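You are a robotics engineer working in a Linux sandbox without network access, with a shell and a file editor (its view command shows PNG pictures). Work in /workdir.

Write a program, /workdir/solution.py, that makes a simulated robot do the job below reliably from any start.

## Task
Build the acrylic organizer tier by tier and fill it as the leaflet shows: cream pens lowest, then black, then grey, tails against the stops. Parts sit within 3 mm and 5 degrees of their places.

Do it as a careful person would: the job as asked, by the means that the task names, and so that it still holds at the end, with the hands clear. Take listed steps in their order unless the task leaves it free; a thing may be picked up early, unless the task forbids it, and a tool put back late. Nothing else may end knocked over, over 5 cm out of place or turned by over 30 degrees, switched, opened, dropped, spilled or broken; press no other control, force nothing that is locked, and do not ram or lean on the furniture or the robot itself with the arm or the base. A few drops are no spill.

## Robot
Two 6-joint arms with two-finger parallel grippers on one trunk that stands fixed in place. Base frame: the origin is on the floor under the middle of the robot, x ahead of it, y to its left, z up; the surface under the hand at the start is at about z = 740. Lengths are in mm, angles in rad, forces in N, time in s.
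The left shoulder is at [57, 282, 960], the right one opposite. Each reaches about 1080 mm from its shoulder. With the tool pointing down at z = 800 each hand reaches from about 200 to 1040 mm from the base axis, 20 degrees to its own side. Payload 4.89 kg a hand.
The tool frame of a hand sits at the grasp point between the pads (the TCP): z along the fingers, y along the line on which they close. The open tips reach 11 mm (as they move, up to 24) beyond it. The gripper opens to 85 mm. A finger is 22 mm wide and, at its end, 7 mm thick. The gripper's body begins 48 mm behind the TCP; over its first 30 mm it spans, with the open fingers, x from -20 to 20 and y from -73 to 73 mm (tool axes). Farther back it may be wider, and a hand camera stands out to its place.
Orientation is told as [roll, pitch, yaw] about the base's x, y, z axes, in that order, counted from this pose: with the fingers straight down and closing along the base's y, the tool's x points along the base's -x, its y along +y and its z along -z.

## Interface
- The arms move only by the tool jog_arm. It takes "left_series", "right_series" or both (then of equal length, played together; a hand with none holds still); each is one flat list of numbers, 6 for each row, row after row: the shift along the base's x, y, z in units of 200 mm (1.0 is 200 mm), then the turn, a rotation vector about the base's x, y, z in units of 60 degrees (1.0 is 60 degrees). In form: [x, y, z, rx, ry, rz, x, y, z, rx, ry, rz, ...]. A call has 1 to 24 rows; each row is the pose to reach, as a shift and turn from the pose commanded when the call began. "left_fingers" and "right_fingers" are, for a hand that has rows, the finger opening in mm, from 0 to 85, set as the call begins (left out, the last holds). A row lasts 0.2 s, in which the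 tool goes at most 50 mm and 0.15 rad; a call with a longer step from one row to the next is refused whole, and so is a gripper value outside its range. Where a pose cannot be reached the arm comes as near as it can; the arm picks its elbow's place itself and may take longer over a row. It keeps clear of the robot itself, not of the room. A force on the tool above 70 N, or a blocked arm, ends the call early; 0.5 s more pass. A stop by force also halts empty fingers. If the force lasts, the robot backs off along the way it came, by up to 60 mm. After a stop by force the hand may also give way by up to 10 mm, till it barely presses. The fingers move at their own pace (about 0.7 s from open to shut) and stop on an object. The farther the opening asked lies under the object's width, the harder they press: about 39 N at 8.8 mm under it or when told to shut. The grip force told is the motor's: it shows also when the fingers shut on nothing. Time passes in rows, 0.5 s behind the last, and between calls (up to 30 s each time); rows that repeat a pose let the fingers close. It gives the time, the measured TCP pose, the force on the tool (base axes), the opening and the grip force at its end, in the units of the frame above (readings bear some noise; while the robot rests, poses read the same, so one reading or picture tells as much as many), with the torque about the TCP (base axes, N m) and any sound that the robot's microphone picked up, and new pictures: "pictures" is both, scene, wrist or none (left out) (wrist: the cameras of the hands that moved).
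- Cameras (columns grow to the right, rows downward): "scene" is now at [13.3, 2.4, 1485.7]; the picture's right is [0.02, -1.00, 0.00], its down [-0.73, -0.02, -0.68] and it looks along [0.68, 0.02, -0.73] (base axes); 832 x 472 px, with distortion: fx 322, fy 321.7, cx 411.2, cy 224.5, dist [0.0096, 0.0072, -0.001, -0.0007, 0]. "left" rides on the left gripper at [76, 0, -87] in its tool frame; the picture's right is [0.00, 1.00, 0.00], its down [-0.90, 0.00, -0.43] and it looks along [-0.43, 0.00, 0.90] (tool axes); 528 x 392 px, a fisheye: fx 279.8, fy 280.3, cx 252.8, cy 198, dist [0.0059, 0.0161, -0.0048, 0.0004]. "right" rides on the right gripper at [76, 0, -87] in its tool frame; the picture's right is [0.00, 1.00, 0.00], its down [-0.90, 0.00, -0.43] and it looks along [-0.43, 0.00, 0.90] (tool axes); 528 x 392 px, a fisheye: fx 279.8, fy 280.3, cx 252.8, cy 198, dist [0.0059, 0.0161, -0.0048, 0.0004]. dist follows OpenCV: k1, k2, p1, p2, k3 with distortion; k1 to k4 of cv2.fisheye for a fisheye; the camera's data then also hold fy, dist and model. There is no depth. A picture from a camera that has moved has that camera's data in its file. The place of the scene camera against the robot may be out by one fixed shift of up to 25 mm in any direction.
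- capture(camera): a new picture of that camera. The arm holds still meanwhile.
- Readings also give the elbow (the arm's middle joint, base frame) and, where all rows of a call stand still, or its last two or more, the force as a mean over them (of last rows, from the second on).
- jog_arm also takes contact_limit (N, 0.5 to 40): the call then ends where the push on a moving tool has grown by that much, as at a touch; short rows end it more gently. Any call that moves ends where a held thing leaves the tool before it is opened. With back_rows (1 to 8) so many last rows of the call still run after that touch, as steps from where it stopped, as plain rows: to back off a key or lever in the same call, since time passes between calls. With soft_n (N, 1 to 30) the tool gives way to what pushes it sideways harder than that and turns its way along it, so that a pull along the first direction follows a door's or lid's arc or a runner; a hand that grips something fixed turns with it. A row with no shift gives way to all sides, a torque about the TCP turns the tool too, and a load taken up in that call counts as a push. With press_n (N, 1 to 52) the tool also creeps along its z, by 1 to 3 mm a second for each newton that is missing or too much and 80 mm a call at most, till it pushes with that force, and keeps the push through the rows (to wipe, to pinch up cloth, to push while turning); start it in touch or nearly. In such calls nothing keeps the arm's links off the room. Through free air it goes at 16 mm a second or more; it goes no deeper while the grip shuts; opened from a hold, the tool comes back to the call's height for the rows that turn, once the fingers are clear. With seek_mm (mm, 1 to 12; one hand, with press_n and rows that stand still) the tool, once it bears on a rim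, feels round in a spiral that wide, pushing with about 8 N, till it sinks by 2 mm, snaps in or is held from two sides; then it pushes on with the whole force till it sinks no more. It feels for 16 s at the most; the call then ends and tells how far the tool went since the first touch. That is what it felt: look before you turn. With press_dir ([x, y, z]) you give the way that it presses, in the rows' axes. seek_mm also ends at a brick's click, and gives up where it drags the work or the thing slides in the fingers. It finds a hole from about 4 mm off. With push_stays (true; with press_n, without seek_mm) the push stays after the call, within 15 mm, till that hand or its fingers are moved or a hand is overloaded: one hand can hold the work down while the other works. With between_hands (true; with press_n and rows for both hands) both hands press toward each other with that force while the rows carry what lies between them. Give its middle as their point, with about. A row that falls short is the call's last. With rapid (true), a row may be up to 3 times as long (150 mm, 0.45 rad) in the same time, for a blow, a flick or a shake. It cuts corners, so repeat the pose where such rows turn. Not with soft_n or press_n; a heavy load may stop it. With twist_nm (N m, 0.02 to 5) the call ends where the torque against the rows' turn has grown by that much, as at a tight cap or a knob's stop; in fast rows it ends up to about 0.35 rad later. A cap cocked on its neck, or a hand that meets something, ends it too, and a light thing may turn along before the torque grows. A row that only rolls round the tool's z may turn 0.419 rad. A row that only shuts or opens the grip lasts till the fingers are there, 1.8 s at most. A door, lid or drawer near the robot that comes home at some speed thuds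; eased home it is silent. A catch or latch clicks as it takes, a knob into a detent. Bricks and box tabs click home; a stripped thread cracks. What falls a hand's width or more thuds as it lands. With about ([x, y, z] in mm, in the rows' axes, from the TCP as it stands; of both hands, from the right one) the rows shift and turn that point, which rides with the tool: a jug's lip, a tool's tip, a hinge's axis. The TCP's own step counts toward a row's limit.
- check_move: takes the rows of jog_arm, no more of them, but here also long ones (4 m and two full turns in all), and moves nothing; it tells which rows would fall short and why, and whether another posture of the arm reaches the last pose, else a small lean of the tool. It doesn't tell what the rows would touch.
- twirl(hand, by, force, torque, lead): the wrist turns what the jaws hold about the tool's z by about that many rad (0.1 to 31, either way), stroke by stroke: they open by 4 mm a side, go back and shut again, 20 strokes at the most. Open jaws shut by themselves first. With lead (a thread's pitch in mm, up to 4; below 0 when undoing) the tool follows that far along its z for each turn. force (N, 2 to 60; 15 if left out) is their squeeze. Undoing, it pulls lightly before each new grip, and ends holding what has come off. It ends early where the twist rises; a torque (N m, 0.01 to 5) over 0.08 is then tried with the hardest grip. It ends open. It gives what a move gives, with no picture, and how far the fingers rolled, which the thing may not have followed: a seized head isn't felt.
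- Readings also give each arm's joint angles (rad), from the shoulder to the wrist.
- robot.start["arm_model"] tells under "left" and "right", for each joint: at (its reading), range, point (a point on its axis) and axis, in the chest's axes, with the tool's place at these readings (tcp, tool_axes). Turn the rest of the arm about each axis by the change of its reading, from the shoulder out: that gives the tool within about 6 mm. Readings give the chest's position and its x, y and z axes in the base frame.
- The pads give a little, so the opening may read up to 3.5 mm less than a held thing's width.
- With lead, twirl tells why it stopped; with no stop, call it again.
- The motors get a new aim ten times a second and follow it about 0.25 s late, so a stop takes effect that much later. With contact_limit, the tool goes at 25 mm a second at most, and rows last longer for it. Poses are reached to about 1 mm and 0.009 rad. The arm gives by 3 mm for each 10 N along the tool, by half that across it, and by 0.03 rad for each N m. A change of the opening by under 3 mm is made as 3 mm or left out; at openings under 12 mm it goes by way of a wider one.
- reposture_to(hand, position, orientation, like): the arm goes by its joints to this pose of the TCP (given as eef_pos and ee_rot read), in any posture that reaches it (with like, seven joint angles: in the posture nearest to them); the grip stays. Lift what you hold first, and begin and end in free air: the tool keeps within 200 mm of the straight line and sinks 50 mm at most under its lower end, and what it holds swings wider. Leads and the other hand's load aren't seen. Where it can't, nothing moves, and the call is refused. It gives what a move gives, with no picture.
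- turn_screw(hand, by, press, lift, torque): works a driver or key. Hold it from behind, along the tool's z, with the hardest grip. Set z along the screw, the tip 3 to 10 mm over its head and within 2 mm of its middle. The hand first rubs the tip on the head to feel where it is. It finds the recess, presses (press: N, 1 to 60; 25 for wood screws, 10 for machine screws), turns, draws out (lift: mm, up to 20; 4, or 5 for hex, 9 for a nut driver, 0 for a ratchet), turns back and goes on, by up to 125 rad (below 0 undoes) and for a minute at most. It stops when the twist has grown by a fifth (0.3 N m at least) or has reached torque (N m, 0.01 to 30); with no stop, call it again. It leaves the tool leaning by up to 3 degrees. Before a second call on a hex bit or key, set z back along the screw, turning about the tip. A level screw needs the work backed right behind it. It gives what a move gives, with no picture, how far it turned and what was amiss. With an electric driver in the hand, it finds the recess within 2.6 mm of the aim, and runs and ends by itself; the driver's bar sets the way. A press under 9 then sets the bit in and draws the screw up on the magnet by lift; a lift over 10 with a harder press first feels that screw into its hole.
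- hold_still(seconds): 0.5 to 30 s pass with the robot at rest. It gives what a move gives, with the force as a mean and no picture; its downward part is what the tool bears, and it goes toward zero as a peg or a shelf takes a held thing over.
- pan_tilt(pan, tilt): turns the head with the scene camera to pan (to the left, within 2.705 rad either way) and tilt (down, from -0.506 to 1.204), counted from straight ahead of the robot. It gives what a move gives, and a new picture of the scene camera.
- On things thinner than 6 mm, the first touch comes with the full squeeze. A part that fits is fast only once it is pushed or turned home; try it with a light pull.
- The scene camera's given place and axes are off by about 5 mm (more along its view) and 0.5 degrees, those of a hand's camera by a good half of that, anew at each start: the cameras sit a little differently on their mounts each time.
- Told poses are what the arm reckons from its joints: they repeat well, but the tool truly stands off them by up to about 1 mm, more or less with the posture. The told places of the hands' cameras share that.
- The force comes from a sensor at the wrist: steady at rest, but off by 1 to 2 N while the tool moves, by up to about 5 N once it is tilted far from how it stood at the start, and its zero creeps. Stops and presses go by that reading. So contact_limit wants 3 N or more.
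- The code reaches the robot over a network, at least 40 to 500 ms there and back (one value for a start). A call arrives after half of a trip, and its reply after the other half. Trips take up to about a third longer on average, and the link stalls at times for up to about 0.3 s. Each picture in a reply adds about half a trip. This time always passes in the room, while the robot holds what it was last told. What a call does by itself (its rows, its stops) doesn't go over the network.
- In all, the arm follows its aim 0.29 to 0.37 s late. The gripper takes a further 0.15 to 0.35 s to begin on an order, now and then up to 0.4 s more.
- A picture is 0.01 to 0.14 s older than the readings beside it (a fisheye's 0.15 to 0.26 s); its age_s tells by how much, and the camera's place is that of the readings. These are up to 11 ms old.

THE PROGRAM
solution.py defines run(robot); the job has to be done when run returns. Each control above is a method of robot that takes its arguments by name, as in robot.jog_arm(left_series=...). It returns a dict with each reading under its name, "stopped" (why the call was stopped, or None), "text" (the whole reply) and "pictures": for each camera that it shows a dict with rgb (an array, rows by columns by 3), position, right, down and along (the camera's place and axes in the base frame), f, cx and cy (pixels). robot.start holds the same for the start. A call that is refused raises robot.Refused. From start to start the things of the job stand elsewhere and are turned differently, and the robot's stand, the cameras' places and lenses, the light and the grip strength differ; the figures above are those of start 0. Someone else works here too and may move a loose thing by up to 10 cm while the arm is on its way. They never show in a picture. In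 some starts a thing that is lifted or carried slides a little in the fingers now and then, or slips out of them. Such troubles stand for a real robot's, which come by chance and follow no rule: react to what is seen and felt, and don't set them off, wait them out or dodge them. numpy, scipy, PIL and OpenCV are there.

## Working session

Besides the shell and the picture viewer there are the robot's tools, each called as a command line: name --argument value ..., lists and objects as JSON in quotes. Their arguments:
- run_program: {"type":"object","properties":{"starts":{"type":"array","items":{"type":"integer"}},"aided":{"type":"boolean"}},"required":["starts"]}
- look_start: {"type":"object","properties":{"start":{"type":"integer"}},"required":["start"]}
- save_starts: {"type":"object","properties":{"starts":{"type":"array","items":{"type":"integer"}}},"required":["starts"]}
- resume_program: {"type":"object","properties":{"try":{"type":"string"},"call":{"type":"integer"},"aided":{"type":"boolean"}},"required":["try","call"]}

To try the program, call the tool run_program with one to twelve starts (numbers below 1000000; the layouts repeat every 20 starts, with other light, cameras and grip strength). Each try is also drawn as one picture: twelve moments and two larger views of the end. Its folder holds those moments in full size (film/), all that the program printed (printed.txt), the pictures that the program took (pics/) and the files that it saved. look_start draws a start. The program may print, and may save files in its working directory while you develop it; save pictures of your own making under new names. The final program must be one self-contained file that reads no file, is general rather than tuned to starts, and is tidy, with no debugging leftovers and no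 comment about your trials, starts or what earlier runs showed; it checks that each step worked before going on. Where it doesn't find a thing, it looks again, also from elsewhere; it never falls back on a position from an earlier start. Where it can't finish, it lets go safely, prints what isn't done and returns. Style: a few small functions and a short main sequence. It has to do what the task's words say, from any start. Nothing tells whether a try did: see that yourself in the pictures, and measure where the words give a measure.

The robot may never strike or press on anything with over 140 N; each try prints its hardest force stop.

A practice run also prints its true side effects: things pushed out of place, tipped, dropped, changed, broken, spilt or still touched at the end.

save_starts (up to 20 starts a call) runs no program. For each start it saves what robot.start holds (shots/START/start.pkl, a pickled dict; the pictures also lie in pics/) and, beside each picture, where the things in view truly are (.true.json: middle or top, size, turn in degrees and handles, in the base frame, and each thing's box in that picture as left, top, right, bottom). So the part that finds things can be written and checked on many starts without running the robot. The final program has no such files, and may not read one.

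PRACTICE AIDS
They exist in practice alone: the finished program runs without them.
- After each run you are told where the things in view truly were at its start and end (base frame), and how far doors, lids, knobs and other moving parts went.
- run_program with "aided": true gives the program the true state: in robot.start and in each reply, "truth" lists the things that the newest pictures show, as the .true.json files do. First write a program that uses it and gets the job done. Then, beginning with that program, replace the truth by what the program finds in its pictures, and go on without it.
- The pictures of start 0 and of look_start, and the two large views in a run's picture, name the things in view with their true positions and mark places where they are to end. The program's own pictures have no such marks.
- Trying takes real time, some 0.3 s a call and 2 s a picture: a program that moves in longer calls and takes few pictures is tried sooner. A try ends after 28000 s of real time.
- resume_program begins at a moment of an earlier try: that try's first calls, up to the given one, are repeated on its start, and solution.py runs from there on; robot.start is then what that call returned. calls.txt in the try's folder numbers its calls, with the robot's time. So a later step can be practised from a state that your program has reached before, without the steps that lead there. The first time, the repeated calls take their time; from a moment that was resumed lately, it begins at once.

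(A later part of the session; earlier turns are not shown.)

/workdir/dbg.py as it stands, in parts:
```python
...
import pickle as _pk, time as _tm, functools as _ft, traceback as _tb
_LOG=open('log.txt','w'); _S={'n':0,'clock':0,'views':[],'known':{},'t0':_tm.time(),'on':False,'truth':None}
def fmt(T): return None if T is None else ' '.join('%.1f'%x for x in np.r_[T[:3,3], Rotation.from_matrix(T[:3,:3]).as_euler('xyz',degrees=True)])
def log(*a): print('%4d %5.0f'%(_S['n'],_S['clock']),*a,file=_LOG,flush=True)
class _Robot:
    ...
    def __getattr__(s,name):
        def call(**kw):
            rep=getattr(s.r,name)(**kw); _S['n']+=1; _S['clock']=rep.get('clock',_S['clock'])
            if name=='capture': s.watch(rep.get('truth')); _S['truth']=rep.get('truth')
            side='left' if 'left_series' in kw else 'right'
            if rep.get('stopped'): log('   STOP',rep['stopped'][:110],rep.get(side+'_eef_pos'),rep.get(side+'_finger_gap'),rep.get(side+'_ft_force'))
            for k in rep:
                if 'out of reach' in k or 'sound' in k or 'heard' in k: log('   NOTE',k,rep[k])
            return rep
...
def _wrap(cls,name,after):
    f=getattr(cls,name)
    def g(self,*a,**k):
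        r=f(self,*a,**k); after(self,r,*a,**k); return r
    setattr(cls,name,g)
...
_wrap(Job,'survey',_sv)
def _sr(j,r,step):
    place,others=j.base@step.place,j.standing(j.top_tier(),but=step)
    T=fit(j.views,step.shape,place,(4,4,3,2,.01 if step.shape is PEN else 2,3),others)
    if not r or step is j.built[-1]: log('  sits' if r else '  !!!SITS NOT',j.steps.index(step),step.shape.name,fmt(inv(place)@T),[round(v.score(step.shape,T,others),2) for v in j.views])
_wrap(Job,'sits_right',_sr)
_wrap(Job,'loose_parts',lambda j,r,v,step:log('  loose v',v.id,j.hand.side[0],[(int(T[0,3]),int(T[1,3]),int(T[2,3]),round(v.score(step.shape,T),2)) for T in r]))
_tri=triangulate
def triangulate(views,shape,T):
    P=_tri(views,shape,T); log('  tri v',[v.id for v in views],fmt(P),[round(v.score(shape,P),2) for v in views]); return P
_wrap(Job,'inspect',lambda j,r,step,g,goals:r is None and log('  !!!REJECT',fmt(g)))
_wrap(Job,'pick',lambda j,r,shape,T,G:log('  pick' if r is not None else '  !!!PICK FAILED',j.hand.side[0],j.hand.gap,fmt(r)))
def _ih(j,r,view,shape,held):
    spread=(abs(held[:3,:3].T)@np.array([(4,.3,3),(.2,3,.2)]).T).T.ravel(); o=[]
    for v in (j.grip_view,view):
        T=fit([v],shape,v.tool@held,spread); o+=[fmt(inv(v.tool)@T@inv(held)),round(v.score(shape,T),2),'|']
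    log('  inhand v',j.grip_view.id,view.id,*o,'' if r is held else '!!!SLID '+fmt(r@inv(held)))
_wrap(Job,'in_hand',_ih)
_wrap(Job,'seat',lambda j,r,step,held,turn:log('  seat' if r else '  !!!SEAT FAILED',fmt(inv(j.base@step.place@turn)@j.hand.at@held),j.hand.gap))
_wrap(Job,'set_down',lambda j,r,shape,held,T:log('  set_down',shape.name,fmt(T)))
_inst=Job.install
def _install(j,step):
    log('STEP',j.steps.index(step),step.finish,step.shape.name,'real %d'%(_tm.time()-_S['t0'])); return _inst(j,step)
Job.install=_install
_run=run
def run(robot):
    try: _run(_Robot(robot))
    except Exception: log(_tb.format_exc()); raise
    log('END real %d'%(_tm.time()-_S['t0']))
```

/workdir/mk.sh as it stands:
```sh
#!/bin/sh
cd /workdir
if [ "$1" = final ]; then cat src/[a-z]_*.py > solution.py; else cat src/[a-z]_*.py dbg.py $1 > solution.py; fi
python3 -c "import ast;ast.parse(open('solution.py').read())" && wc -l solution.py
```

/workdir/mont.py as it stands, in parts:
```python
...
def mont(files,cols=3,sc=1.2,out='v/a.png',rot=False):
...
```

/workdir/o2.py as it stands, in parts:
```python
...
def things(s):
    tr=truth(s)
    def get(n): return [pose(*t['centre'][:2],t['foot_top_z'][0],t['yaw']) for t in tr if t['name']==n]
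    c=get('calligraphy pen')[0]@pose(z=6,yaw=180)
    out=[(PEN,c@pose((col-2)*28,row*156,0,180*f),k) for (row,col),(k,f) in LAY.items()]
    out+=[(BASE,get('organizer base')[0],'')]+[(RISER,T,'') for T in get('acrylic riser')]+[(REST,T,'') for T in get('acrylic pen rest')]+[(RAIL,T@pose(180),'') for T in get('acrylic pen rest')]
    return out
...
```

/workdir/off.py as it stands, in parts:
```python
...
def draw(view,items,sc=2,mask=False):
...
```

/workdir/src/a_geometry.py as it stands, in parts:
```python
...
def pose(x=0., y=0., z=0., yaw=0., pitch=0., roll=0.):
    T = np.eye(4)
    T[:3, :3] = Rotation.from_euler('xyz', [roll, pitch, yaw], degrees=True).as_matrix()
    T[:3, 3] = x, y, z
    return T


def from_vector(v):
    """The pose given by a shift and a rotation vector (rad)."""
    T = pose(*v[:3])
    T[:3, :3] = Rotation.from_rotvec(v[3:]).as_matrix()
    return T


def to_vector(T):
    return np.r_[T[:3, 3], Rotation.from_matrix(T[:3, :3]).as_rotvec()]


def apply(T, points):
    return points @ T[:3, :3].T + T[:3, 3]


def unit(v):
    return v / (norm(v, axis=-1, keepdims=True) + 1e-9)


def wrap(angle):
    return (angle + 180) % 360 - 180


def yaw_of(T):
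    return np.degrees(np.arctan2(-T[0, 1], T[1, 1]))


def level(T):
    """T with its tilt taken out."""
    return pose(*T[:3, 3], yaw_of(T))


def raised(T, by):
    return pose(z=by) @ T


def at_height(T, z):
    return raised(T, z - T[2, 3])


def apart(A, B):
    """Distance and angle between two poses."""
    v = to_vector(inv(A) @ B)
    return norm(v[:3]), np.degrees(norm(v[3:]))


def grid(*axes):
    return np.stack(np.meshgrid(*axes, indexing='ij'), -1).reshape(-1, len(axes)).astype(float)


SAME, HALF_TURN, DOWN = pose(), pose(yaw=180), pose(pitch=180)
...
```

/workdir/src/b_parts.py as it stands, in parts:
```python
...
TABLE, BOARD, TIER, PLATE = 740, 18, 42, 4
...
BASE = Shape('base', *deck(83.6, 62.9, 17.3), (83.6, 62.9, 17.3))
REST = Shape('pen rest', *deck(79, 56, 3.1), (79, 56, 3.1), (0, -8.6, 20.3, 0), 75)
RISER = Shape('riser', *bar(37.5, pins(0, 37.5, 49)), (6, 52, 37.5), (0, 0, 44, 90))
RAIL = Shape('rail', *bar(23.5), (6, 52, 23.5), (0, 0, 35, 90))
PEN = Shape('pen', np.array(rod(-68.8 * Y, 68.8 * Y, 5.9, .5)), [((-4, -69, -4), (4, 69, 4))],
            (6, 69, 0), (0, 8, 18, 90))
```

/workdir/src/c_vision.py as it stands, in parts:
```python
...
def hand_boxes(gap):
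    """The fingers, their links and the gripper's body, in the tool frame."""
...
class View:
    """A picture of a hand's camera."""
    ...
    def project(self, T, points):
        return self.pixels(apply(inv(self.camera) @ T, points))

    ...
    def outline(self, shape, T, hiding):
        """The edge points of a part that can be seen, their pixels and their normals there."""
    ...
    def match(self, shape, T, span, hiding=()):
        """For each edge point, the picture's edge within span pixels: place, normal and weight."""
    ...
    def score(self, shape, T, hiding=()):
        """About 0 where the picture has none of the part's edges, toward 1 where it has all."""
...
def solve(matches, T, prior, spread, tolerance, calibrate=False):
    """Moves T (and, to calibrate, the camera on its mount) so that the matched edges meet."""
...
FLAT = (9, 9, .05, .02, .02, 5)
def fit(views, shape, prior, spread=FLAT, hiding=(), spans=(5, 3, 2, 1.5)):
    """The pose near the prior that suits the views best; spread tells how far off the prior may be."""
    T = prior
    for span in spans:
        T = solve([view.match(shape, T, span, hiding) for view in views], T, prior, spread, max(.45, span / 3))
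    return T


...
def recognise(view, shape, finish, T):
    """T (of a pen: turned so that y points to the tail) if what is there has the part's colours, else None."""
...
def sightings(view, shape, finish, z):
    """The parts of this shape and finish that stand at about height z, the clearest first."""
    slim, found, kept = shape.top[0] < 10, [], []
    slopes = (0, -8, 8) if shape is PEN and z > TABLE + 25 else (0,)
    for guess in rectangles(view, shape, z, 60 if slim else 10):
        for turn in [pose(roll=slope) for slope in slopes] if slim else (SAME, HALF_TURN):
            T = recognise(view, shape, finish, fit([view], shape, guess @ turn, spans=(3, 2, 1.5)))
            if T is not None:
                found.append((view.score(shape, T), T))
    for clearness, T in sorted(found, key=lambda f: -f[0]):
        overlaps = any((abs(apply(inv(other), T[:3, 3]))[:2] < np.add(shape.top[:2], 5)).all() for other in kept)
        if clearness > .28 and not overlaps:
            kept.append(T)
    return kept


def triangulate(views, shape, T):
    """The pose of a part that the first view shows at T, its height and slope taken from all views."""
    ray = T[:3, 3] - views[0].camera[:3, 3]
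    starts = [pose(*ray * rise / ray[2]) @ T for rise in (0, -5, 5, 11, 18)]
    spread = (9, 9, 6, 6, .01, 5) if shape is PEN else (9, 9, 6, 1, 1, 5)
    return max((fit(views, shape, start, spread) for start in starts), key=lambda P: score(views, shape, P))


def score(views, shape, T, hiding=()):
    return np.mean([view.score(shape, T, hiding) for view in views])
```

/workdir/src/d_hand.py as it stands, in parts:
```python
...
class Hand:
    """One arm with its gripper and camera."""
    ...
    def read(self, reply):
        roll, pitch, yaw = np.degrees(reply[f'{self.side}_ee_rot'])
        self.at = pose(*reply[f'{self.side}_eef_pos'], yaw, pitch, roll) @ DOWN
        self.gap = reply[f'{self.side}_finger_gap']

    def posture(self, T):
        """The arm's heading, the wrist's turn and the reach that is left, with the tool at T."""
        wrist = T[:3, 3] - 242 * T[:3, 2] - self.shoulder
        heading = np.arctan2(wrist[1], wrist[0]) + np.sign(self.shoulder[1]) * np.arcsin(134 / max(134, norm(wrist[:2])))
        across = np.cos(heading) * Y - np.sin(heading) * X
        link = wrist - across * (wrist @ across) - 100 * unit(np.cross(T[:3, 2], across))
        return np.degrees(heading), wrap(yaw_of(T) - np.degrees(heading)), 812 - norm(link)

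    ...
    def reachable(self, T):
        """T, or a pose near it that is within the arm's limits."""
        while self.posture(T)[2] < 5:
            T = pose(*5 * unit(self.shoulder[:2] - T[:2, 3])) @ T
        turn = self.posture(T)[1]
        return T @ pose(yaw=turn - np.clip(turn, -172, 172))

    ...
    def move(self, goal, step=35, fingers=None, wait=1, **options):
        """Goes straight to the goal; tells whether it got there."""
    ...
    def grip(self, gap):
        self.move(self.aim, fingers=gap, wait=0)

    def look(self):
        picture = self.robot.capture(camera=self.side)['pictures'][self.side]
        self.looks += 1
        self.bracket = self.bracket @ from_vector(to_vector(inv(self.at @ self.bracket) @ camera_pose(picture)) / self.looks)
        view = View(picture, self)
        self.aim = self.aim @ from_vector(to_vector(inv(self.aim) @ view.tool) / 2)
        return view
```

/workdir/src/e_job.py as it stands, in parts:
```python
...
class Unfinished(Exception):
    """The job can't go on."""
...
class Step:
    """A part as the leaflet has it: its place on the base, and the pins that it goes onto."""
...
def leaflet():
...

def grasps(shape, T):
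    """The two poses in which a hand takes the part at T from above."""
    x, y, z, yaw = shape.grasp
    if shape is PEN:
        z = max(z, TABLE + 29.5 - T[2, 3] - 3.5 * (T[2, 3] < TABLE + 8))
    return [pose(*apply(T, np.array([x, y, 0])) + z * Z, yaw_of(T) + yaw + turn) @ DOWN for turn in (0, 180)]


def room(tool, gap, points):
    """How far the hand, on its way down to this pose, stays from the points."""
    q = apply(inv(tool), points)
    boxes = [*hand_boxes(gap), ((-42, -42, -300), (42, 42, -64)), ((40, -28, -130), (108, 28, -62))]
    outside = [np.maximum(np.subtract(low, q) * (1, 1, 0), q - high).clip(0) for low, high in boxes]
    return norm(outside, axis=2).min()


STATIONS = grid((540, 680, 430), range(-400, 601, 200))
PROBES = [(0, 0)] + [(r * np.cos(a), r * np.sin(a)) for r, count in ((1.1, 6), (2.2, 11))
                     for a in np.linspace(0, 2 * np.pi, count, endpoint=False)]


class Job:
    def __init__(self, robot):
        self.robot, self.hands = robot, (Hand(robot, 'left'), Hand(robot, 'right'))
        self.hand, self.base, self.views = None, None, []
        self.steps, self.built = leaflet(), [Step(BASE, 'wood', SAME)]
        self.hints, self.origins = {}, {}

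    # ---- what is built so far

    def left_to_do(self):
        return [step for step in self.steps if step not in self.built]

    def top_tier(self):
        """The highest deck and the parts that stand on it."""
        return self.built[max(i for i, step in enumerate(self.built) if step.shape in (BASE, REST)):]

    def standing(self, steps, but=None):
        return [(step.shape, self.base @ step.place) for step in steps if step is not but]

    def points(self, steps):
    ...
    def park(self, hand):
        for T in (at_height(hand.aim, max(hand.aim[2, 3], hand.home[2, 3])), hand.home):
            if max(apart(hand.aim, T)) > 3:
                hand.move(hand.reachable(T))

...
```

```bash
cd /workdir && python3 - <<'EOF'
import re
p='src/e_job.py'; s=open(p).read()
head=s[:s.index('def grasps(')]
body='''def grasps(shape, T):
    """The two poses in which a hand takes the part at T from above, the finger tips off the table."""
    x, y, z, yaw = shape.grasp
    at = apply(T, np.array([x, y, 0])) + z * Z
    return [pose(*at[:2], max(at[2], TABLE + 26), yaw_of(T) + yaw + turn) @ DOWN for turn in (0, 180)]


def room(shape, grasp, points):
    """How far the hand, on its way down to this grasp, stays from the points."""
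    q = apply(inv(grasp), points)
    boxes = [*hand_boxes(shape.width + PLAY), ((-42, -42, -300), (42, 42, -64)), ((40, -28, -130), (108, 28, -62))]
    outside = [np.maximum(np.subtract(low, q) * (1, 1, 0), q - high).clip(0) for low, high in boxes]
    return norm(outside, axis=2).min()


@dataclass
class Load:
    """A part in the hand: where it lay, its pose in the tool frame, and a view of it just after the grip."""
    shape: Shape
    origin: np.ndarray
    held: np.ndarray
    view: View


PLAY = 8
STATIONS = grid((540, 680, 430), range(-400, 601, 200))
PROBES = [(0, 0)] + [(r * np.cos(a), r * np.sin(a)) for r, count in ((1.1, 6), (2.2, 11))
                     for a in np.linspace(0, 2 * np.pi, count, endpoint=False)]


class Job:
    def __init__(self, robot):
        self.hands = Hand(robot, 'left'), Hand(robot, 'right')
        self.steps, self.built = leaflet(), [Step(BASE, 'wood', SAME)]
        self.hand, self.load, self.base, self.views = None, None, None, []
        self.last_seen = {}

    # ---- what is built so far

    def left_to_do(self):
        return [step for step in self.steps if step not in self.built]

    def top_tier(self):
        """The highest deck and the parts that stand on it."""
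        return self.built[max(i for i, step in enumerate(self.built) if step.shape in (BASE, REST)):]

    def standing(self, steps, but=None):
        return [(step.shape, self.base @ step.place) for step in steps if step is not but]

    def points(self, steps):
        return np.vstack([apply(T, shape.edges[:, :3]) for shape, T in self.standing(steps)])

    def ceiling(self):
        """The height above which nothing is in the way."""
        return max(TABLE + 70, self.points(self.built)[:, 2].max() + 20 if self.base is not None else 0)

    def over_base(self, T, margin=0):
        return (abs(apply(inv(self.base), T[:3, 3])[:2]) < np.add(BASE.top[:2], margin)).all()

    def is_built_in(self, shape, T):
        return any(other is shape and abs(apply(inv(P), T[:3, 3])[0]) < 7 and abs(wrap(2 * (yaw_of(T) - yaw_of(P)))) < 12
                   for other, P in self.standing(self.top_tier()))

    def final_room(self, shape, T):
        """The room for taking the part at T once the organizer stands at its full height."""
        return room(shape, grasps(shape, T)[0], self.points(self.steps))

    # ---- getting about

    def use(self, hand):
        if hand is not self.hand:
            for other in self.hands:
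                if other is not hand:
                    other.park()
            self.hand, self.views = hand, []

    def travel(self, goal, fingers=None):
        """Goes up till the fingers and their load clear everything, across, and down to the goal."""
        hand, z = self.hand, self.ceiling() + 25
        if self.load:
            z = self.ceiling() + 6 + apply(self.load.held, self.load.shape.edges[:, :3])[:, 2].max()
        for T in (at_height(hand.aim, max(z, hand.aim[2, 3])), at_height(goal, max(z, goal[2, 3]))):
            if max(apart(hand.aim, T)) > 3 and max(apart(T, goal)) > 3 and not hand.move(hand.reachable(T), wait=0):
                return False
        return hand.move(hand.reachable(goal), fingers=fingers)

    def look_down(self, T, yaw, aside, height):
        """A view of the place T from that height, the hand turned to yaw and shifted aside."""
        self.travel(pose(*T[:2, 3], max(T[2, 3] + height, self.ceiling() + 25), yaw) @ pose(10, aside) @ DOWN, 85)
        return self.hand.look()

    # ---- finding things

    def overviews(self, near):
        """Views of the table, from over this place first and then from farther and farther off."""
        others = sorted(STATIONS, key=lambda station: norm(station - near))
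        for x, y, z in [(near[0] - 60, near[1], 1000), *((x, y, 1070) for x, y in others)]:
            goal = pose(x, y, z) @ DOWN
            self.use(max(self.hands, key=lambda hand: hand.ease(goal) + 150 * (hand is self.hand)))
            self.travel(goal, 85)
            yield self.hand.look()

    def loose_parts(self, view, step, astray=False):
        """The parts for this step that the view shows, clear and cramped ones first.

        If one has gone astray, it may also lie on the organizer.
        """
        shape, low = step.shape, TABLE + (16 if step.shape is PEN else 4)
        found = [T for T in sightings(view, shape, step.finish, low) if not self.over_base(T, 10)]
        clearest = max((view.score(shape, T) for T in found), default=0)
        found.sort(key=lambda T: self.final_room(shape, T) + 1000 * (view.score(shape, T) < .7 * clearest))
        high = sightings(view, shape, step.finish, (self.base @ step.place)[2, 3]) if astray else []
        return [T for T in high if self.over_base(T, 40) and not self.is_built_in(shape, T)] + found

    def free_spot(self, view, shape, T):
        """The nearest place for the part at T where the view shows bare table, well away from the organizer."""
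        around_base = grid((-100, 100), range(-70, 71, 10), [0]), grid(range(-90, 91, 10), (-80, 80), [0])
        table = np.nanmedian(view.colours(self.base, np.vstack(around_base)), 0)
        patch = grid(*(np.arange(-half - 30, half + 31, 3) for half in shape.top[:2]), [0])
        shifts = sorted(grid(*[range(-300, 301, 20)] * 2), key=norm)
        for spot in (at_height(pose(*shift) @ level(T), TABLE) for shift in shifts):
            colours = view.colours(spot, patch)
            if ((norm(unit(colours) - unit(table), axis=1) < .06).all() and self.final_room(shape, spot) > 50
                    and min(self.hand.ease(raised(grasp, 100)) for grasp in grasps(shape, spot)) > 20):
                return spot
        return None

    def find_base(self):
        """Finds the organizer by its highest deck."""
        deck = self.top_tier()[0]
        for view in self.overviews(np.array([600, 70]) if self.base is None else self.base[:2, 3]):
            found = sightings(view, deck.shape, deck.finish, TABLE + deck.place[2, 3])
            if found and view.score(deck.shape, found[0]) > .3:
                self.base = found[0] @ inv(deck.place)
                return
        raise Unfinished('the base was not found')

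    def calibrate(self, hand):
        """Finds how the hand's camera sits on its mount, from views of the bare base."""
        for _ in range(3):
            self.use(hand)
            hand.correction, heading = SAME, hand.posture(self.base @ DOWN)[0]
            views = [self.look_down(self.base, heading + turn, aside, height)
                     for turn, aside, height in ((-110, 0, 130), (0, -30, 170), (0, 25, 90), (110, 0, 130))]
            seen = [(view, T) for view in views for T in sightings(view, BASE, 'wood', TABLE)[:1]]
            if len(seen) == len(views):
                matches = [view.match(BASE, fit([view], BASE, T, (9, 9, 9, 2, 2, 5)), 1.5) for view, T in seen]
                T = prior = seen[0][1]
                for tolerance in (30, 8, 2, .7, .5, .45):
                    T = solve(matches, T, prior, FLAT, tolerance, calibrate=True)
                    if tolerance < 8:
                        matches = [view.match(BASE, T, 2) for view in views]
                if all(view.score(BASE, T) > .8 * view.score(BASE, alone) for view, alone in seen):
                    self.base = T
                    return
            self.find_base()
        raise Unfinished(f'the {hand.side} camera could not be calibrated')

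    def survey(self):
        """Measures the organizer from two sides."""
        hand, (deck, *parts) = self.hand, self.top_tier()
        for _ in range(3):
            self.use(hand)
            T = self.base @ deck.place
            self.views = [self.look_down(T, yaw_of(hand.aim), aside, 100) for aside in (-35, 35)]
            T = fit(self.views, deck.shape, T, FLAT, self.standing(parts), (7, 5, 3, 2, 1.5))
            self.base = T @ inv(deck.place)
            if min(view.score(deck.shape, T, self.standing(parts)) for view in self.views) > .25:
                return
            self.find_base()
        raise Unfinished('the organizer could not be measured')

    def sits_right(self, step):
        """Whether the last survey shows this part in its place."""
        shape, place, others = step.shape, self.base @ step.place, self.standing(self.top_tier(), but=step)
        starts = [pose(y=y) for y in (1, -3, -7)] if shape is PEN else [SAME]
        fits = [fit(self.views, shape, place @ start, (4, 4, 3, 2, .01 if shape is PEN else 2, 3), others) for start in starts]
        T = max(fits, key=lambda P: score(self.views, shape, P, others))
        x, y, z, *turn = to_vector(inv(place) @ T)
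        readings = [recognise(view, shape, step.finish, T) for view in self.views]
        reversed_ = all(P is not None and P[:3, 1] @ T[:3, 1] < 0 for P in readings)
        return (score(self.views, shape, T, others) > .25 and not reversed_
                and abs(x) < 2.5 and -2.5 < y < 2.5 + 2 * (shape is PEN) and abs(z) < 3 and np.degrees(norm(turn)) < 4)

    # ---- handling things

    def choose(self, shape, T, goals, hands):
        """The hand, its pose at the part and the part's goal that leave the arm and the hand most room."""
        def merit(option):
            hand, grasp, goal = option
            ease = min(hand.ease(raised(P, by)) for P in (grasp, goal @ inv(T) @ grasp) for by in (0, 40))
            own_side = hand.shoulder[1] * (T - self.base)[1, 3] > 0
            return 3 * min(ease, 8) + min(ease, 40) / 4 + min(room(shape, grasp, obstacles), 20) + 12 * own_side

        obstacles = self.points(self.built)
        return max(((hand, grasp, goal) for hand in hands for grasp in grasps(shape, T) for goal in goals), key=merit)

    def inspect(self, step, guess, goals):
        """Measures a part from close by, with the hand ending over it; None if it isn't there."""
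        hand, shape = self.hand, step.shape
        yaw = yaw_of(self.choose(shape, guess, goals, [hand])[1])
        first = self.look_down(guess, yaw, 40, 95 + shape.top[2])
        found = [T for T in sightings(first, shape, step.finish, guess[2, 3]) if not self.is_built_in(shape, T)
                 and self.over_base(T) <= (guess[2, 3] > TABLE + 17)]
        if not found:
            return None
        T = min(found, key=lambda P: apart(P, guess)[0])
        self.travel(raised(self.choose(shape, T, goals, [hand])[1], 55), shape.width + PLAY)
        views = first, hand.look()
        T = recognise(views[1], shape, step.finish, triangulate(views, shape, T))
        if T is None or min(view.score(shape, T) for view in views) < .33:
            return None
        foot = T[2, 3] - TABLE - 6 * (shape is PEN)
        return T if -3 < foot < 8 or foot > 0 and (shape is PEN or self.over_base(T, 20)) else None

    def pick(self, shape, T, grasp):
        """Takes the part at T, if the fingers get down to it and close on its width."""
        hand = self.hand
        if max(apart(hand.aim, raised(grasp, 55))) > 12:
            self.travel(raised(grasp, 55))
        hand.move(raised(grasp, 32), wait=0)
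        hand.move(grasp, 5, contact_limit=6)
        if apart(hand.at, grasp)[0] < 3.5:
            hand.grip(0)
        if abs(hand.gap - shape.width) > 2.5:
            return self.let_go(shape)
        view = hand.look()
        held = from_vector(to_vector(inv(view.tool) @ grasp) * IN_PADS) @ inv(grasp) @ T
        self.load = Load(shape, T, held, view)
        hand.move(raised(hand.aim, 40), 10, wait=0)

    def holds(self):
        return self.load is not None and self.hand.gap > self.load.shape.width - 2.5

    def let_go(self, shape):
        hand, self.load = self.hand, None
        hand.move(hand.aim, fingers=shape.width + PLAY - 1, wait=2)
        hand.move(hand.reachable(raised(hand.aim, 35)), 10, wait=0)

    def follow_slide(self, view):
        """Takes the load's pose in the hand from this view, if it has slid since the grip."""
        load = self.load
        spread = (abs(load.held[:3, :3].T) @ np.array([(4, .3, 3), (.2, 3, .2)]).T).T.ravel()
        before, now = (inv(v.tool) @ fit([v], load.shape, v.tool @ load.held, spread) for v in (load.view, view))
        points, pixels, normals, _ = view.outline(load.shape, view.tool @ before, [])
        if abs(((view.project(view.tool @ now, points) - pixels) * normals).sum(1)).max() > 2.5:
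            load.held = from_vector(to_vector(now @ inv(before)) * IN_PADS) @ load.held
        view.held = [(load.shape, view.tool @ load.held)]

    def base_has_moved(self, view):
        """Whether the view shows the highest deck elsewhere than the last survey did."""
        deck, *parts = self.top_tier()
        T, hiding = self.base @ deck.place, self.standing(parts)
        return len(view.outline(deck.shape, T, hiding)[0]) > 150 and view.score(deck.shape, T, hiding) < .12

    def seat(self, step, turn):
        """Brings the load to its place and feels it home; tells whether it got there."""
        hand, place = self.hand, step.place @ turn
        if not self.travel(raised(self.base @ place @ inv(self.load.held), 28)) or not self.holds():
            return False
        view = hand.look()
        self.follow_slide(view)
        if self.base_has_moved(view):
            return False
        return self.lay_in(place) if step.shape is PEN else self.push_on(step.pins, place)

    def lay_in(self, place):
        """Lowers the pen into its notches short of the stop wall, and slides it up to the wall."""
        hand = self.hand
        short, home = (raised(self.base @ place @ pose(y=y) @ inv(self.load.held), .4) for y in (-2.2, .2))
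        hand.move(raised(short, 26), 10)
        early = not hand.move(short, 2, contact_limit=5)
        if not self.holds() or hand.at[2, 3] > short[2, 3] + 7:
            return False
        return hand.move(raised(home, early * (hand.at[2, 3] + 1 - short[2, 3])), 1)

    def push_on(self, pins, place):
        """Lowers the load onto its pins; where it lands on them instead, it is tried a little aside."""
        hand = self.hand
        frame = fit(self.views, pins, self.base, (.8, .8, .05, .02, .02, .8), self.standing(self.top_tier()), (3, 2, 1.5))
        for x, y in PROBES:
            goal = frame @ pose(x, y) @ place @ inv(self.load.held)
            hand.move(raised(goal, 15), 10)
            hand.move(raised(goal, -.7), 2, contact_limit=5)
            if not self.holds() or hand.at[2, 3] < goal[2, 3] + 3:
                return self.holds()
            hand.move(at_height(hand.aim, goal[2, 3] + 15), 10, wait=0)
        return False

    def set_down(self, T):
        """Lays the load down at T."""
        goal = T @ inv(self.load.held)
        if self.travel(raised(goal, 30)):
            self.hand.move(raised(goal, -.5), 3, contact_limit=5)
        self.let_go(self.load.shape)

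    def take(self, step, guess, goals):
        """Tries to take the part that was seen at guess; gives the goal that suits its grasp."""
        self.use(self.choose(step.shape, guess, goals, self.hands)[0])
        if not self.views:
            self.survey()
        T = self.inspect(step, guess, goals)
        if T is None:
            return None
        _, grasp, goal = self.choose(step.shape, T, goals, [self.hand])
        self.last_seen[step.shape, step.finish] = T
        self.pick(step.shape, T, grasp)
        return goal

    def fetch(self, step, goals):
        """Looks for a part for the step till one is there for the taking; gives the goal that suits."""
        near = self.last_seen.get((step.shape, step.finish))
        astray = near is not None and near[2, 3] > TABLE + 17
        for view in self.overviews((self.base if near is None else near)[:2, 3]):
            for guess in self.loose_parts(view, step, astray)[:4]:
                goal = self.take(step, guess, goals)
                if goal is not None:
                    return goal
        raise Unfinished(f'no loose {step.finish} {step.shape.name} was found')

    def install(self, step):
        """One try at a step; afterwards only those parts count as built that are seen in their places."""
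        place = self.base @ step.place
        goal = self.fetch(step, [place, place @ HALF_TURN] if step.shape in (RISER, RAIL) else [place])
        if not self.load:
            return
        if self.seat(step, inv(place) @ goal):
            self.let_go(step.shape)
            self.built.append(step)
        elif self.holds():
            self.set_down(self.load.origin)
        else:
            self.load, self.last_seen[step.shape, step.finish] = None, self.hand.at
        self.survey()
        for other in self.top_tier():
            if other.shape is not BASE and not self.sits_right(other):
                self.built.remove(other)
                self.last_seen[other.shape, other.finish] = self.base @ other.place

    def make_room(self):
        """Moves rails that could not be reached beside the finished tiers out onto the bare table."""
        step = self.steps[-1]
        for _ in range(3):
            self.use(max(self.hands, key=lambda hand: hand.ease(raised(self.base, 260) @ DOWN)))
            view = next(self.overviews(self.base[:2, 3]))
            cramped = [T for T in self.loose_parts(view, step) if self.final_room(RAIL, T) < 15]
            if not cramped:
                return
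            self.use(self.choose(RAIL, cramped[0], cramped[:1], self.hands)[0])
            spot = self.free_spot(self.look_down(cramped[0], 0, 0, 330), RAIL, cramped[0])
            goal = None if spot is None else self.take(step, cramped[0], [spot, spot @ HALF_TURN])
            if self.load:
                self.set_down(goal)

    def build(self):
        for _ in range(2 * len(self.steps)):
            if self.left_to_do():
                self.install(self.left_to_do()[0])

    def finish(self):
        """Lays down what is still held, clears the hands and tells what isn't done."""
        if self.holds():
            self.set_down(self.load.origin)
        for hand in self.hands:
            hand.park()
        for step in self.left_to_do():
            print(f'Not done: {step.finish} {step.shape.name} at {step.place[:3, 3].round()} on the base.')


def run(robot):
    job = Job(robot)
    try:
        job.find_base()
        for hand in job.hands:
            job.calibrate(hand)
        job.make_room()
        job.build()
    except (Unfinished, robot.Refused) as reason:
        print(f'Stopped: {reason}.')
    job.finish()
'''
body=body.replace("PLAY = 8\n","PLAY = 8                        # how much wider than a part the fingers open\nIN_PADS = (1, 0, 1, 0, 1, 0)    # the ways in which a part can sit differently between the pads\n")
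open(p,'w').write(head+body)
p='src/d_hand.py'; s=open(p).read()
s=s.replace('''    def look(self):''','''    def park(self):
        for T in (at_height(self.aim, max(self.aim[2, 3], self.home[2, 3])), self.home):
            if max(apart(self.aim, T)) > 3:
                self.move(self.reachable(T))

    def look(self):''')
open(p,'w').write(s)
p='src/c_vision.py'; s=open(p).read()
s=s.replace('''    starts = [pose(*ray * rise / ray[2]) @ T for rise in (0, -5, 5, 11, 18)]
''','''    slopes = (0, -8, 8) if shape is PEN else (0,)
    starts = [pose(*ray * rise / ray[2]) @ level(T) @ pose(roll=slope) for rise in (0, -5, -10, 5, 11) for slope in slopes]
''')
s=s.replace("slopes = (0, -8, 8) if shape is PEN and z > TABLE + 25 else (0,)","slopes = (0, -8, 8) if shape is PEN and z > TABLE + 25 else (0,)")
open(p,'w').write(s)

p='dbg.py'; s=open(p).read()
a=s.index('def _sr('); b=s.index('_inst=Job.install')
s=s[:a]+'''def _sr(j,r,step):
    if r and step is not j.built[-1]: return
    shape=step.shape; place,others=j.base@step.place,j.standing(j.top_tier(),but=step)
    T=max([fit(j.views,shape,place@pose(y=y),(4,4,3,2,.01 if shape is PEN else 2,3),others) for y in ((1,-3,-7) if shape is PEN else (0,))],key=lambda P:score(j.views,shape,P,others))
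    log('  sits' if r else '  !!!SITS NOT',j.steps.index(step),step.shape.name,fmt(inv(place)@T),[round(v.score(step.shape,T,others),2) for v in j.views])
_wrap(Job,'sits_right',_sr)
_wrap(Job,'loose_parts',lambda j,r,v,step,a=0:log('  loose v',v.id,j.hand.side[0],'astray'*a,[(int(T[0,3]),int(T[1,3]),int(T[2,3]),round(v.score(step.shape,T),2)) for T in r]))
_tri=triangulate
def triangulate(views,shape,T):
    P=_tri(views,shape,T); log('  tri v',[v.id for v in views],fmt(P),[round(v.score(shape,P),2) for v in views]); return P
_wrap(Job,'inspect',lambda j,r,step,g,goals:r is None and log('  !!!REJECT',fmt(g)))
_wrap(Job,'pick',lambda j,r,shape,T,G:log('  pick' if j.load else '  !!!PICK FAILED',j.hand.side[0],j.hand.gap,fmt(j.load and j.load.held)))
_fs=Job.follow_slide
def _follow(j,view):
    L=j.load; held,shape=L.held,L.shape
    spread=(abs(held[:3,:3].T)@np.array([(4,.3,3),(.2,3,.2)]).T).T.ravel(); o=[]; F=[]
    for v in (L.view,view):
        T=fit([v],shape,v.tool@held,spread); F.append(inv(v.tool)@T); o+=[fmt(inv(v.tool)@T@inv(held)),round(v.score(shape,T),2),'|']
    p,uv,n,_=view.outline(shape,view.tool@F[0],[]); px=abs(((view.project(view.tool@F[1],p)-uv)*n).sum(1)).max()
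    tr=[t for t in _S['truth'] or [] if norm(np.subtract(t['centre'],(view.tool@held)[:3,3]))<35 and t['centre'][2]>(view.tool@held)[2,3]-14]
    tr=[(np.round(apply(inv(view.tool@held),np.array(t['centre'],float)),1).tolist(),t['tilt']) for t in tr]
    _fs(j,view)
    log('  inhand v',L.view.id,view.id,*o,'px %.1f'%px,'true',tr,'' if L.held is held else '!!!SLID '+fmt(L.held@inv(held)))
Job.follow_slide=_follow
def _bm(j,r,view):
    d,*p=j.top_tier(); T,h=j.base@d.place,j.standing(p); log('  hover' if not r else '  !!!BASE MOVED',len(view.outline(d.shape,T,h)[0]),round(view.score(d.shape,T,h),2))
_wrap(Job,'base_has_moved',_bm)
_wrap(Job,'seat',lambda j,r,step,turn:log('  seat' if r else '  !!!SEAT FAILED',fmt(inv(j.base@step.place@turn)@j.hand.at@j.load.held),j.hand.gap,'stops',_S['stops']))
_wrap(Job,'set_down',lambda j,r,T:log('  set_down',fmt(T)))
_wrap(Job,'free_spot',lambda j,r,v,sh,T:log('  free_spot v',v.id,fmt(r)))
'''+s[b:]
s=s.replace("log('STEP',","_S['stops']=0; log('STEP',").replace("'on':False,","'on':False,'stops':0,")
s=s.replace("if rep.get('stopped'): log('   STOP',rep['stopped'][:110],","if rep.get('stopped'): _S['stops']+=1\n            if rep.get('stopped') and (_S['stops']<3 or 'as much as was asked' not in rep['stopped']): log('   STOP','touch' if 'as much as was asked' in rep['stopped'] else '!!!'+rep['stopped'][:140],")
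open(p,'w').write(s)
EOF
./mk.sh; grep -n "sound\|heard" dbg.py | head; python3 - <<'EOF'
import pickle
d=pickle.load(open('/workdir/shots/0/start.pkl','rb')); print([k for k in d])
EOF
ls runs/008_start104 runs/008_start104/pics | head -20; du -sh runs; df -h /workdir | tail -1
```

```text
980 solution.py
24:                if 'out of reach' in k or 'sound' in k or 'heard' in k: log('   NOTE',k,rep[k])
['stopped', 'text', 'clock', 'left_eef_pos', 'left_ee_rot', 'left_ft_force', 'left_ft_torque', 'left_finger_gap', 'left_finger_force', 'left_joint angles', 'left_elbow', 'right_eef_pos', 'right_ee_rot', 'right_ft_force', 'right_ft_torque', 'right_finger_gap', 'right_finger_force', 'right_joint angles', 'right_elbow', 'chest position', 'chest axes', 'head pan, tilt', 'pictures', 'arm_model']
runs/008_start104:
calls.txt
film
film.png
log.txt
pics
printed.txt
solution.py
views.pkl

runs/008_start104/pics:
000_left.json
000_left.png
000_right.json
000_right.png
000_scene.json
000_scene.png
003_left.json
003_left.png
006_left.json
294M	runs
/dev/vda        252G  1.8G   80G   3% /
```

```bash
cd /workdir && sed -i '/self.use(max(self.hands, key=lambda hand: hand.ease(raised(self.base, 260) @ DOWN)))/d' src/e_job.py && ./mk.sh && cat > o9.py <<'EOF'
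from o2 import *
import types
ims=[]
for s in (0,6,9,17):
    st=pickle.load(open(f'shots/{s}/start.pkl','rb'))
    r=types.SimpleNamespace(start=st); j=Job(r); j.hand=j.hands[0]
    th=things(s); j.base=[T for sh,T,k in th if sh is BASE][0]
    v=View(st['pictures']['left'],j.hand)
    t=time.time(); f=j.loose_parts(v,j.steps[-1]); print(s,[(fmt(T)[:2],round(j.final_room(RAIL,T))) for T in f],time.time()-t)
    T=min([T for sh,T,k in th if sh is RAIL],key=lambda T:j.final_room(RAIL,T))
    t=time.time(); sp=j.free_spot(v,RAIL,T); print(sp is not None and fmt(sp),time.time()-t)
    ims.append(draw(v,[(RAIL,T,'')]+([(RAIL,sp,'spot')] if sp is not None else []),1))
mont(ims,2,1)
EOF
python3 o9.py; cat mont.py | head -20
```

```text
979 solution.py
0 [([614.4, 202.07], 0), ([748.74, 199.05], 0)] 2.1522061824798584
False 0.3930482864379883
6 [([525.58, 296.03], 0), ([664.56, 296.25], 14)] 2.691910743713379
False 0.34339261054992676
9 [([564.41, 296.79], 0)] 2.5970752239227295
[743.0, 455.0, 740.0, 0.0, 0.0, -90.0] 0.17245173454284668
17 [([634.86, 231.83], 0), ([770.55, 241.24], 79), ([947.67, 217.97], 205)] 2.474086046218872
False 0.33484864234924316
import sys,cv2,numpy as np
def mont(files,cols=3,sc=1.2,out='v/a.png',rot=False):
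    ims=[]
    for f in files:
        im=cv2.imread(f) if isinstance(f,str) else f
        if rot: im=im[::-1,::-1].copy()
        im=cv2.resize(im,None,fx=sc,fy=sc,interpolation=cv2.INTER_CUBIC)
        if isinstance(f,str): cv2.putText(im,f.split('/')[-1][:-4],(3,14),0,0.5,(0,255,255),1)
        ims.append(im)
    H=max(i.shape[0] for i in ims); W=max(i.shape[1] for i in ims)
    ims=[np.pad(i,((0,H-i.shape[0]),(0,W-i.shape[1]),(0,0))) for i in ims]
    while len(ims)%cols: ims.append(ims[0]*0)
    cv2.imwrite(out,np.vstack([np.hstack(ims[i:i+cols]) for i in range(0,len(ims),cols)]))
if __name__=='__main__':
    mont(sys.argv[5:],int(sys.argv[2]),float(sys.argv[3]),sys.argv[1],int(sys.argv[4]))
```

View /workdir/v/a.png

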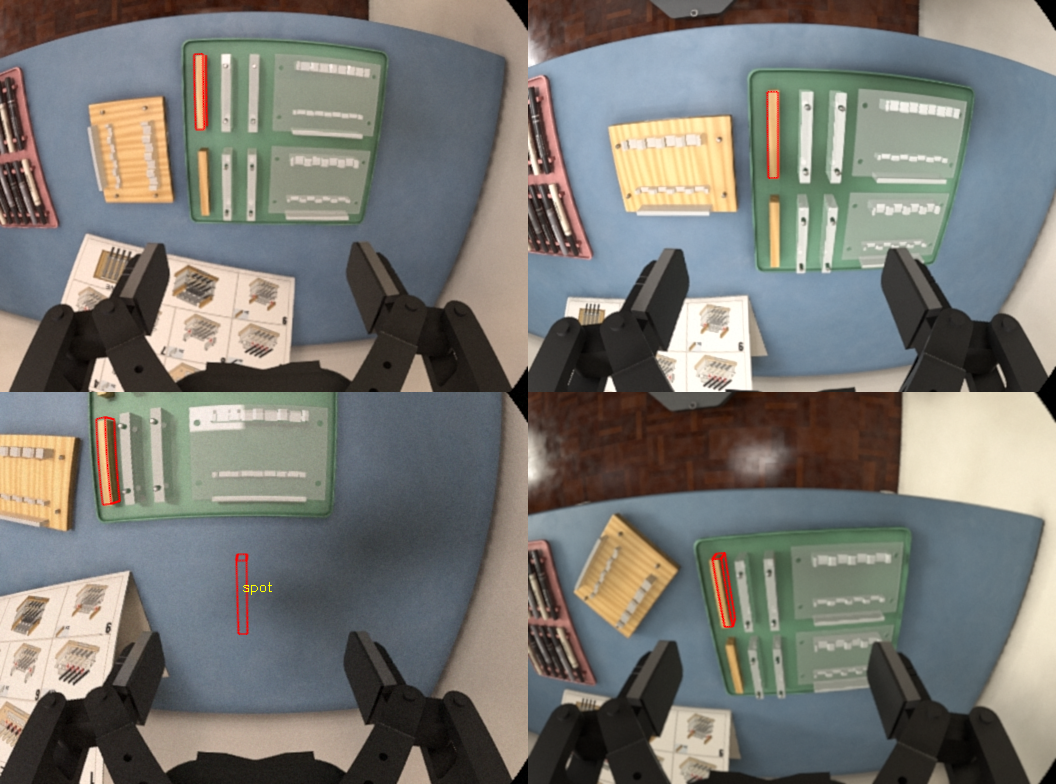

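```bash
cd /workdir && python3 - <<'EOF'
p='src/e_job.py'; s=open(p).read()
a=s.index('    def free_spot('); b=s.index('    def find_base(')
s=s[:a]+'''    def free_spot(self, view, shape, T):
        """The nearest place to the left or right of T where the view shows bare table, well off the organizer."""
        around_base = grid((-100, 100), range(-70, 71, 10), [0]), grid(range(-90, 91, 10), (-80, 80), [0])
        table = np.nanmedian(view.colours(self.base, np.vstack(around_base)), 0)
        patch = grid(*(np.arange(-half - 30, half + 31, 3) for half in shape.top[:2]), [0])
        for shift in sorted(grid((-100, -50, 0), range(-500, 501, 20)), key=norm):
            spot = at_height(pose(*shift) @ level(T), TABLE)
            bare = norm(unit(view.colours(spot, patch)) - unit(table), axis=1) < .08
            if bare.mean() > .99 and self.final_room(shape, spot) > 50 and self.hand.ease(raised(grasps(shape, spot)[0], 100)) > 0:
                return spot
        return None

'''+s[b:]
s=s.replace('''            self.use(self.choose(RAIL, cramped[0], cramped[:1], self.hands)[0])
            spot = self.free_spot(self.look_down(cramped[0], 0, 0, 330), RAIL, cramped[0])
''','''            aside = cramped[0][:2, 3] + (0, 2 * (cramped[0] - self.base)[1, 3])
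            spot = self.free_spot(next(self.overviews(aside)), RAIL, cramped[0])
''')
s=s.replace("self.hand.ease(raised(grasps(shape, spot)[0], 100)) > 0","self.hand.posture(raised(spot, 150) @ DOWN)[2] > 0")
open(p,'w').write(s)
EOF
./mk.sh; sed -i 's/for s in (0,6,9,17)/for s in (0,6,9,17,7,8,10,18,19)/; s/mont(ims,2,1)/mont(ims,3,.8)/' o9.py; python3 o9.py
```

```text
978 solution.py
0 [([614.4, 202.07], 0), ([748.74, 199.05], 0)] 2.0464117527008057
[612.86, 520.03, 740.0, 0.0, 0.0, -91.0] 0.0448300838470459
6 [([525.58, 296.03], 0), ([664.56, 296.25], 14)] 2.359804630279541
[527.0, 615.0, 740.0, 0.0, 0.0, -90.0] 0.04586529731750488
9 [([564.41, 296.79], 0)] 2.5012078285217285
[563.0, 655.0, 740.0, 0.0, 0.0, -90.0] 0.03856778144836426
17 [([634.86, 231.83], 0), ([770.55, 241.24], 79), ([947.67, 217.97], 205)] 2.2728090286254883
[632.56, 556.44, 740.0, 0.0, 0.0, -86.0] 0.03777647018432617
7 [([654.09, 144.07], 7), ([518.6, 135.82], 30), ([636.23, -219.64], 53), ([540.65, -244.0], 101), ([902.98, 194.18], 183)] 2.067847490310669
[656.42, 464.25, 740.0, 0.0, 0.0, -87.0] 0.04368257522583008
8 [([530.28, 146.27], 11), ([667.01, 143.78], 35), ([616.52, 344.27], 229)] 2.226341724395752
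[529.86, 466.03, 740.0, 0.0, 0.0, -91.0] 0.03729987144470215
10 [([587.23, 192.61], 8), ([452.16, 210.52], 24)] 2.229236364364624
[590.06, 512.34, 740.0, 0.0, 0.0, -97.0] 0.0570530891418457
18 [([686.2, 337.6], 5), ([549.76, 346.41], 56)] 2.1138813495635986
[686.44, 656.44, 740.0, 0.0, 0.0, -94.0] 0.048209428787231445
19 [([522.48, 347.14], 0), ([660.0, 347.66], 20), ([875.59, 408.37], 228)] 2.4479246139526367
[527.0, 665.0, 740.0, 0.0, 0.0, -90.0] 0.04540085792541504
```

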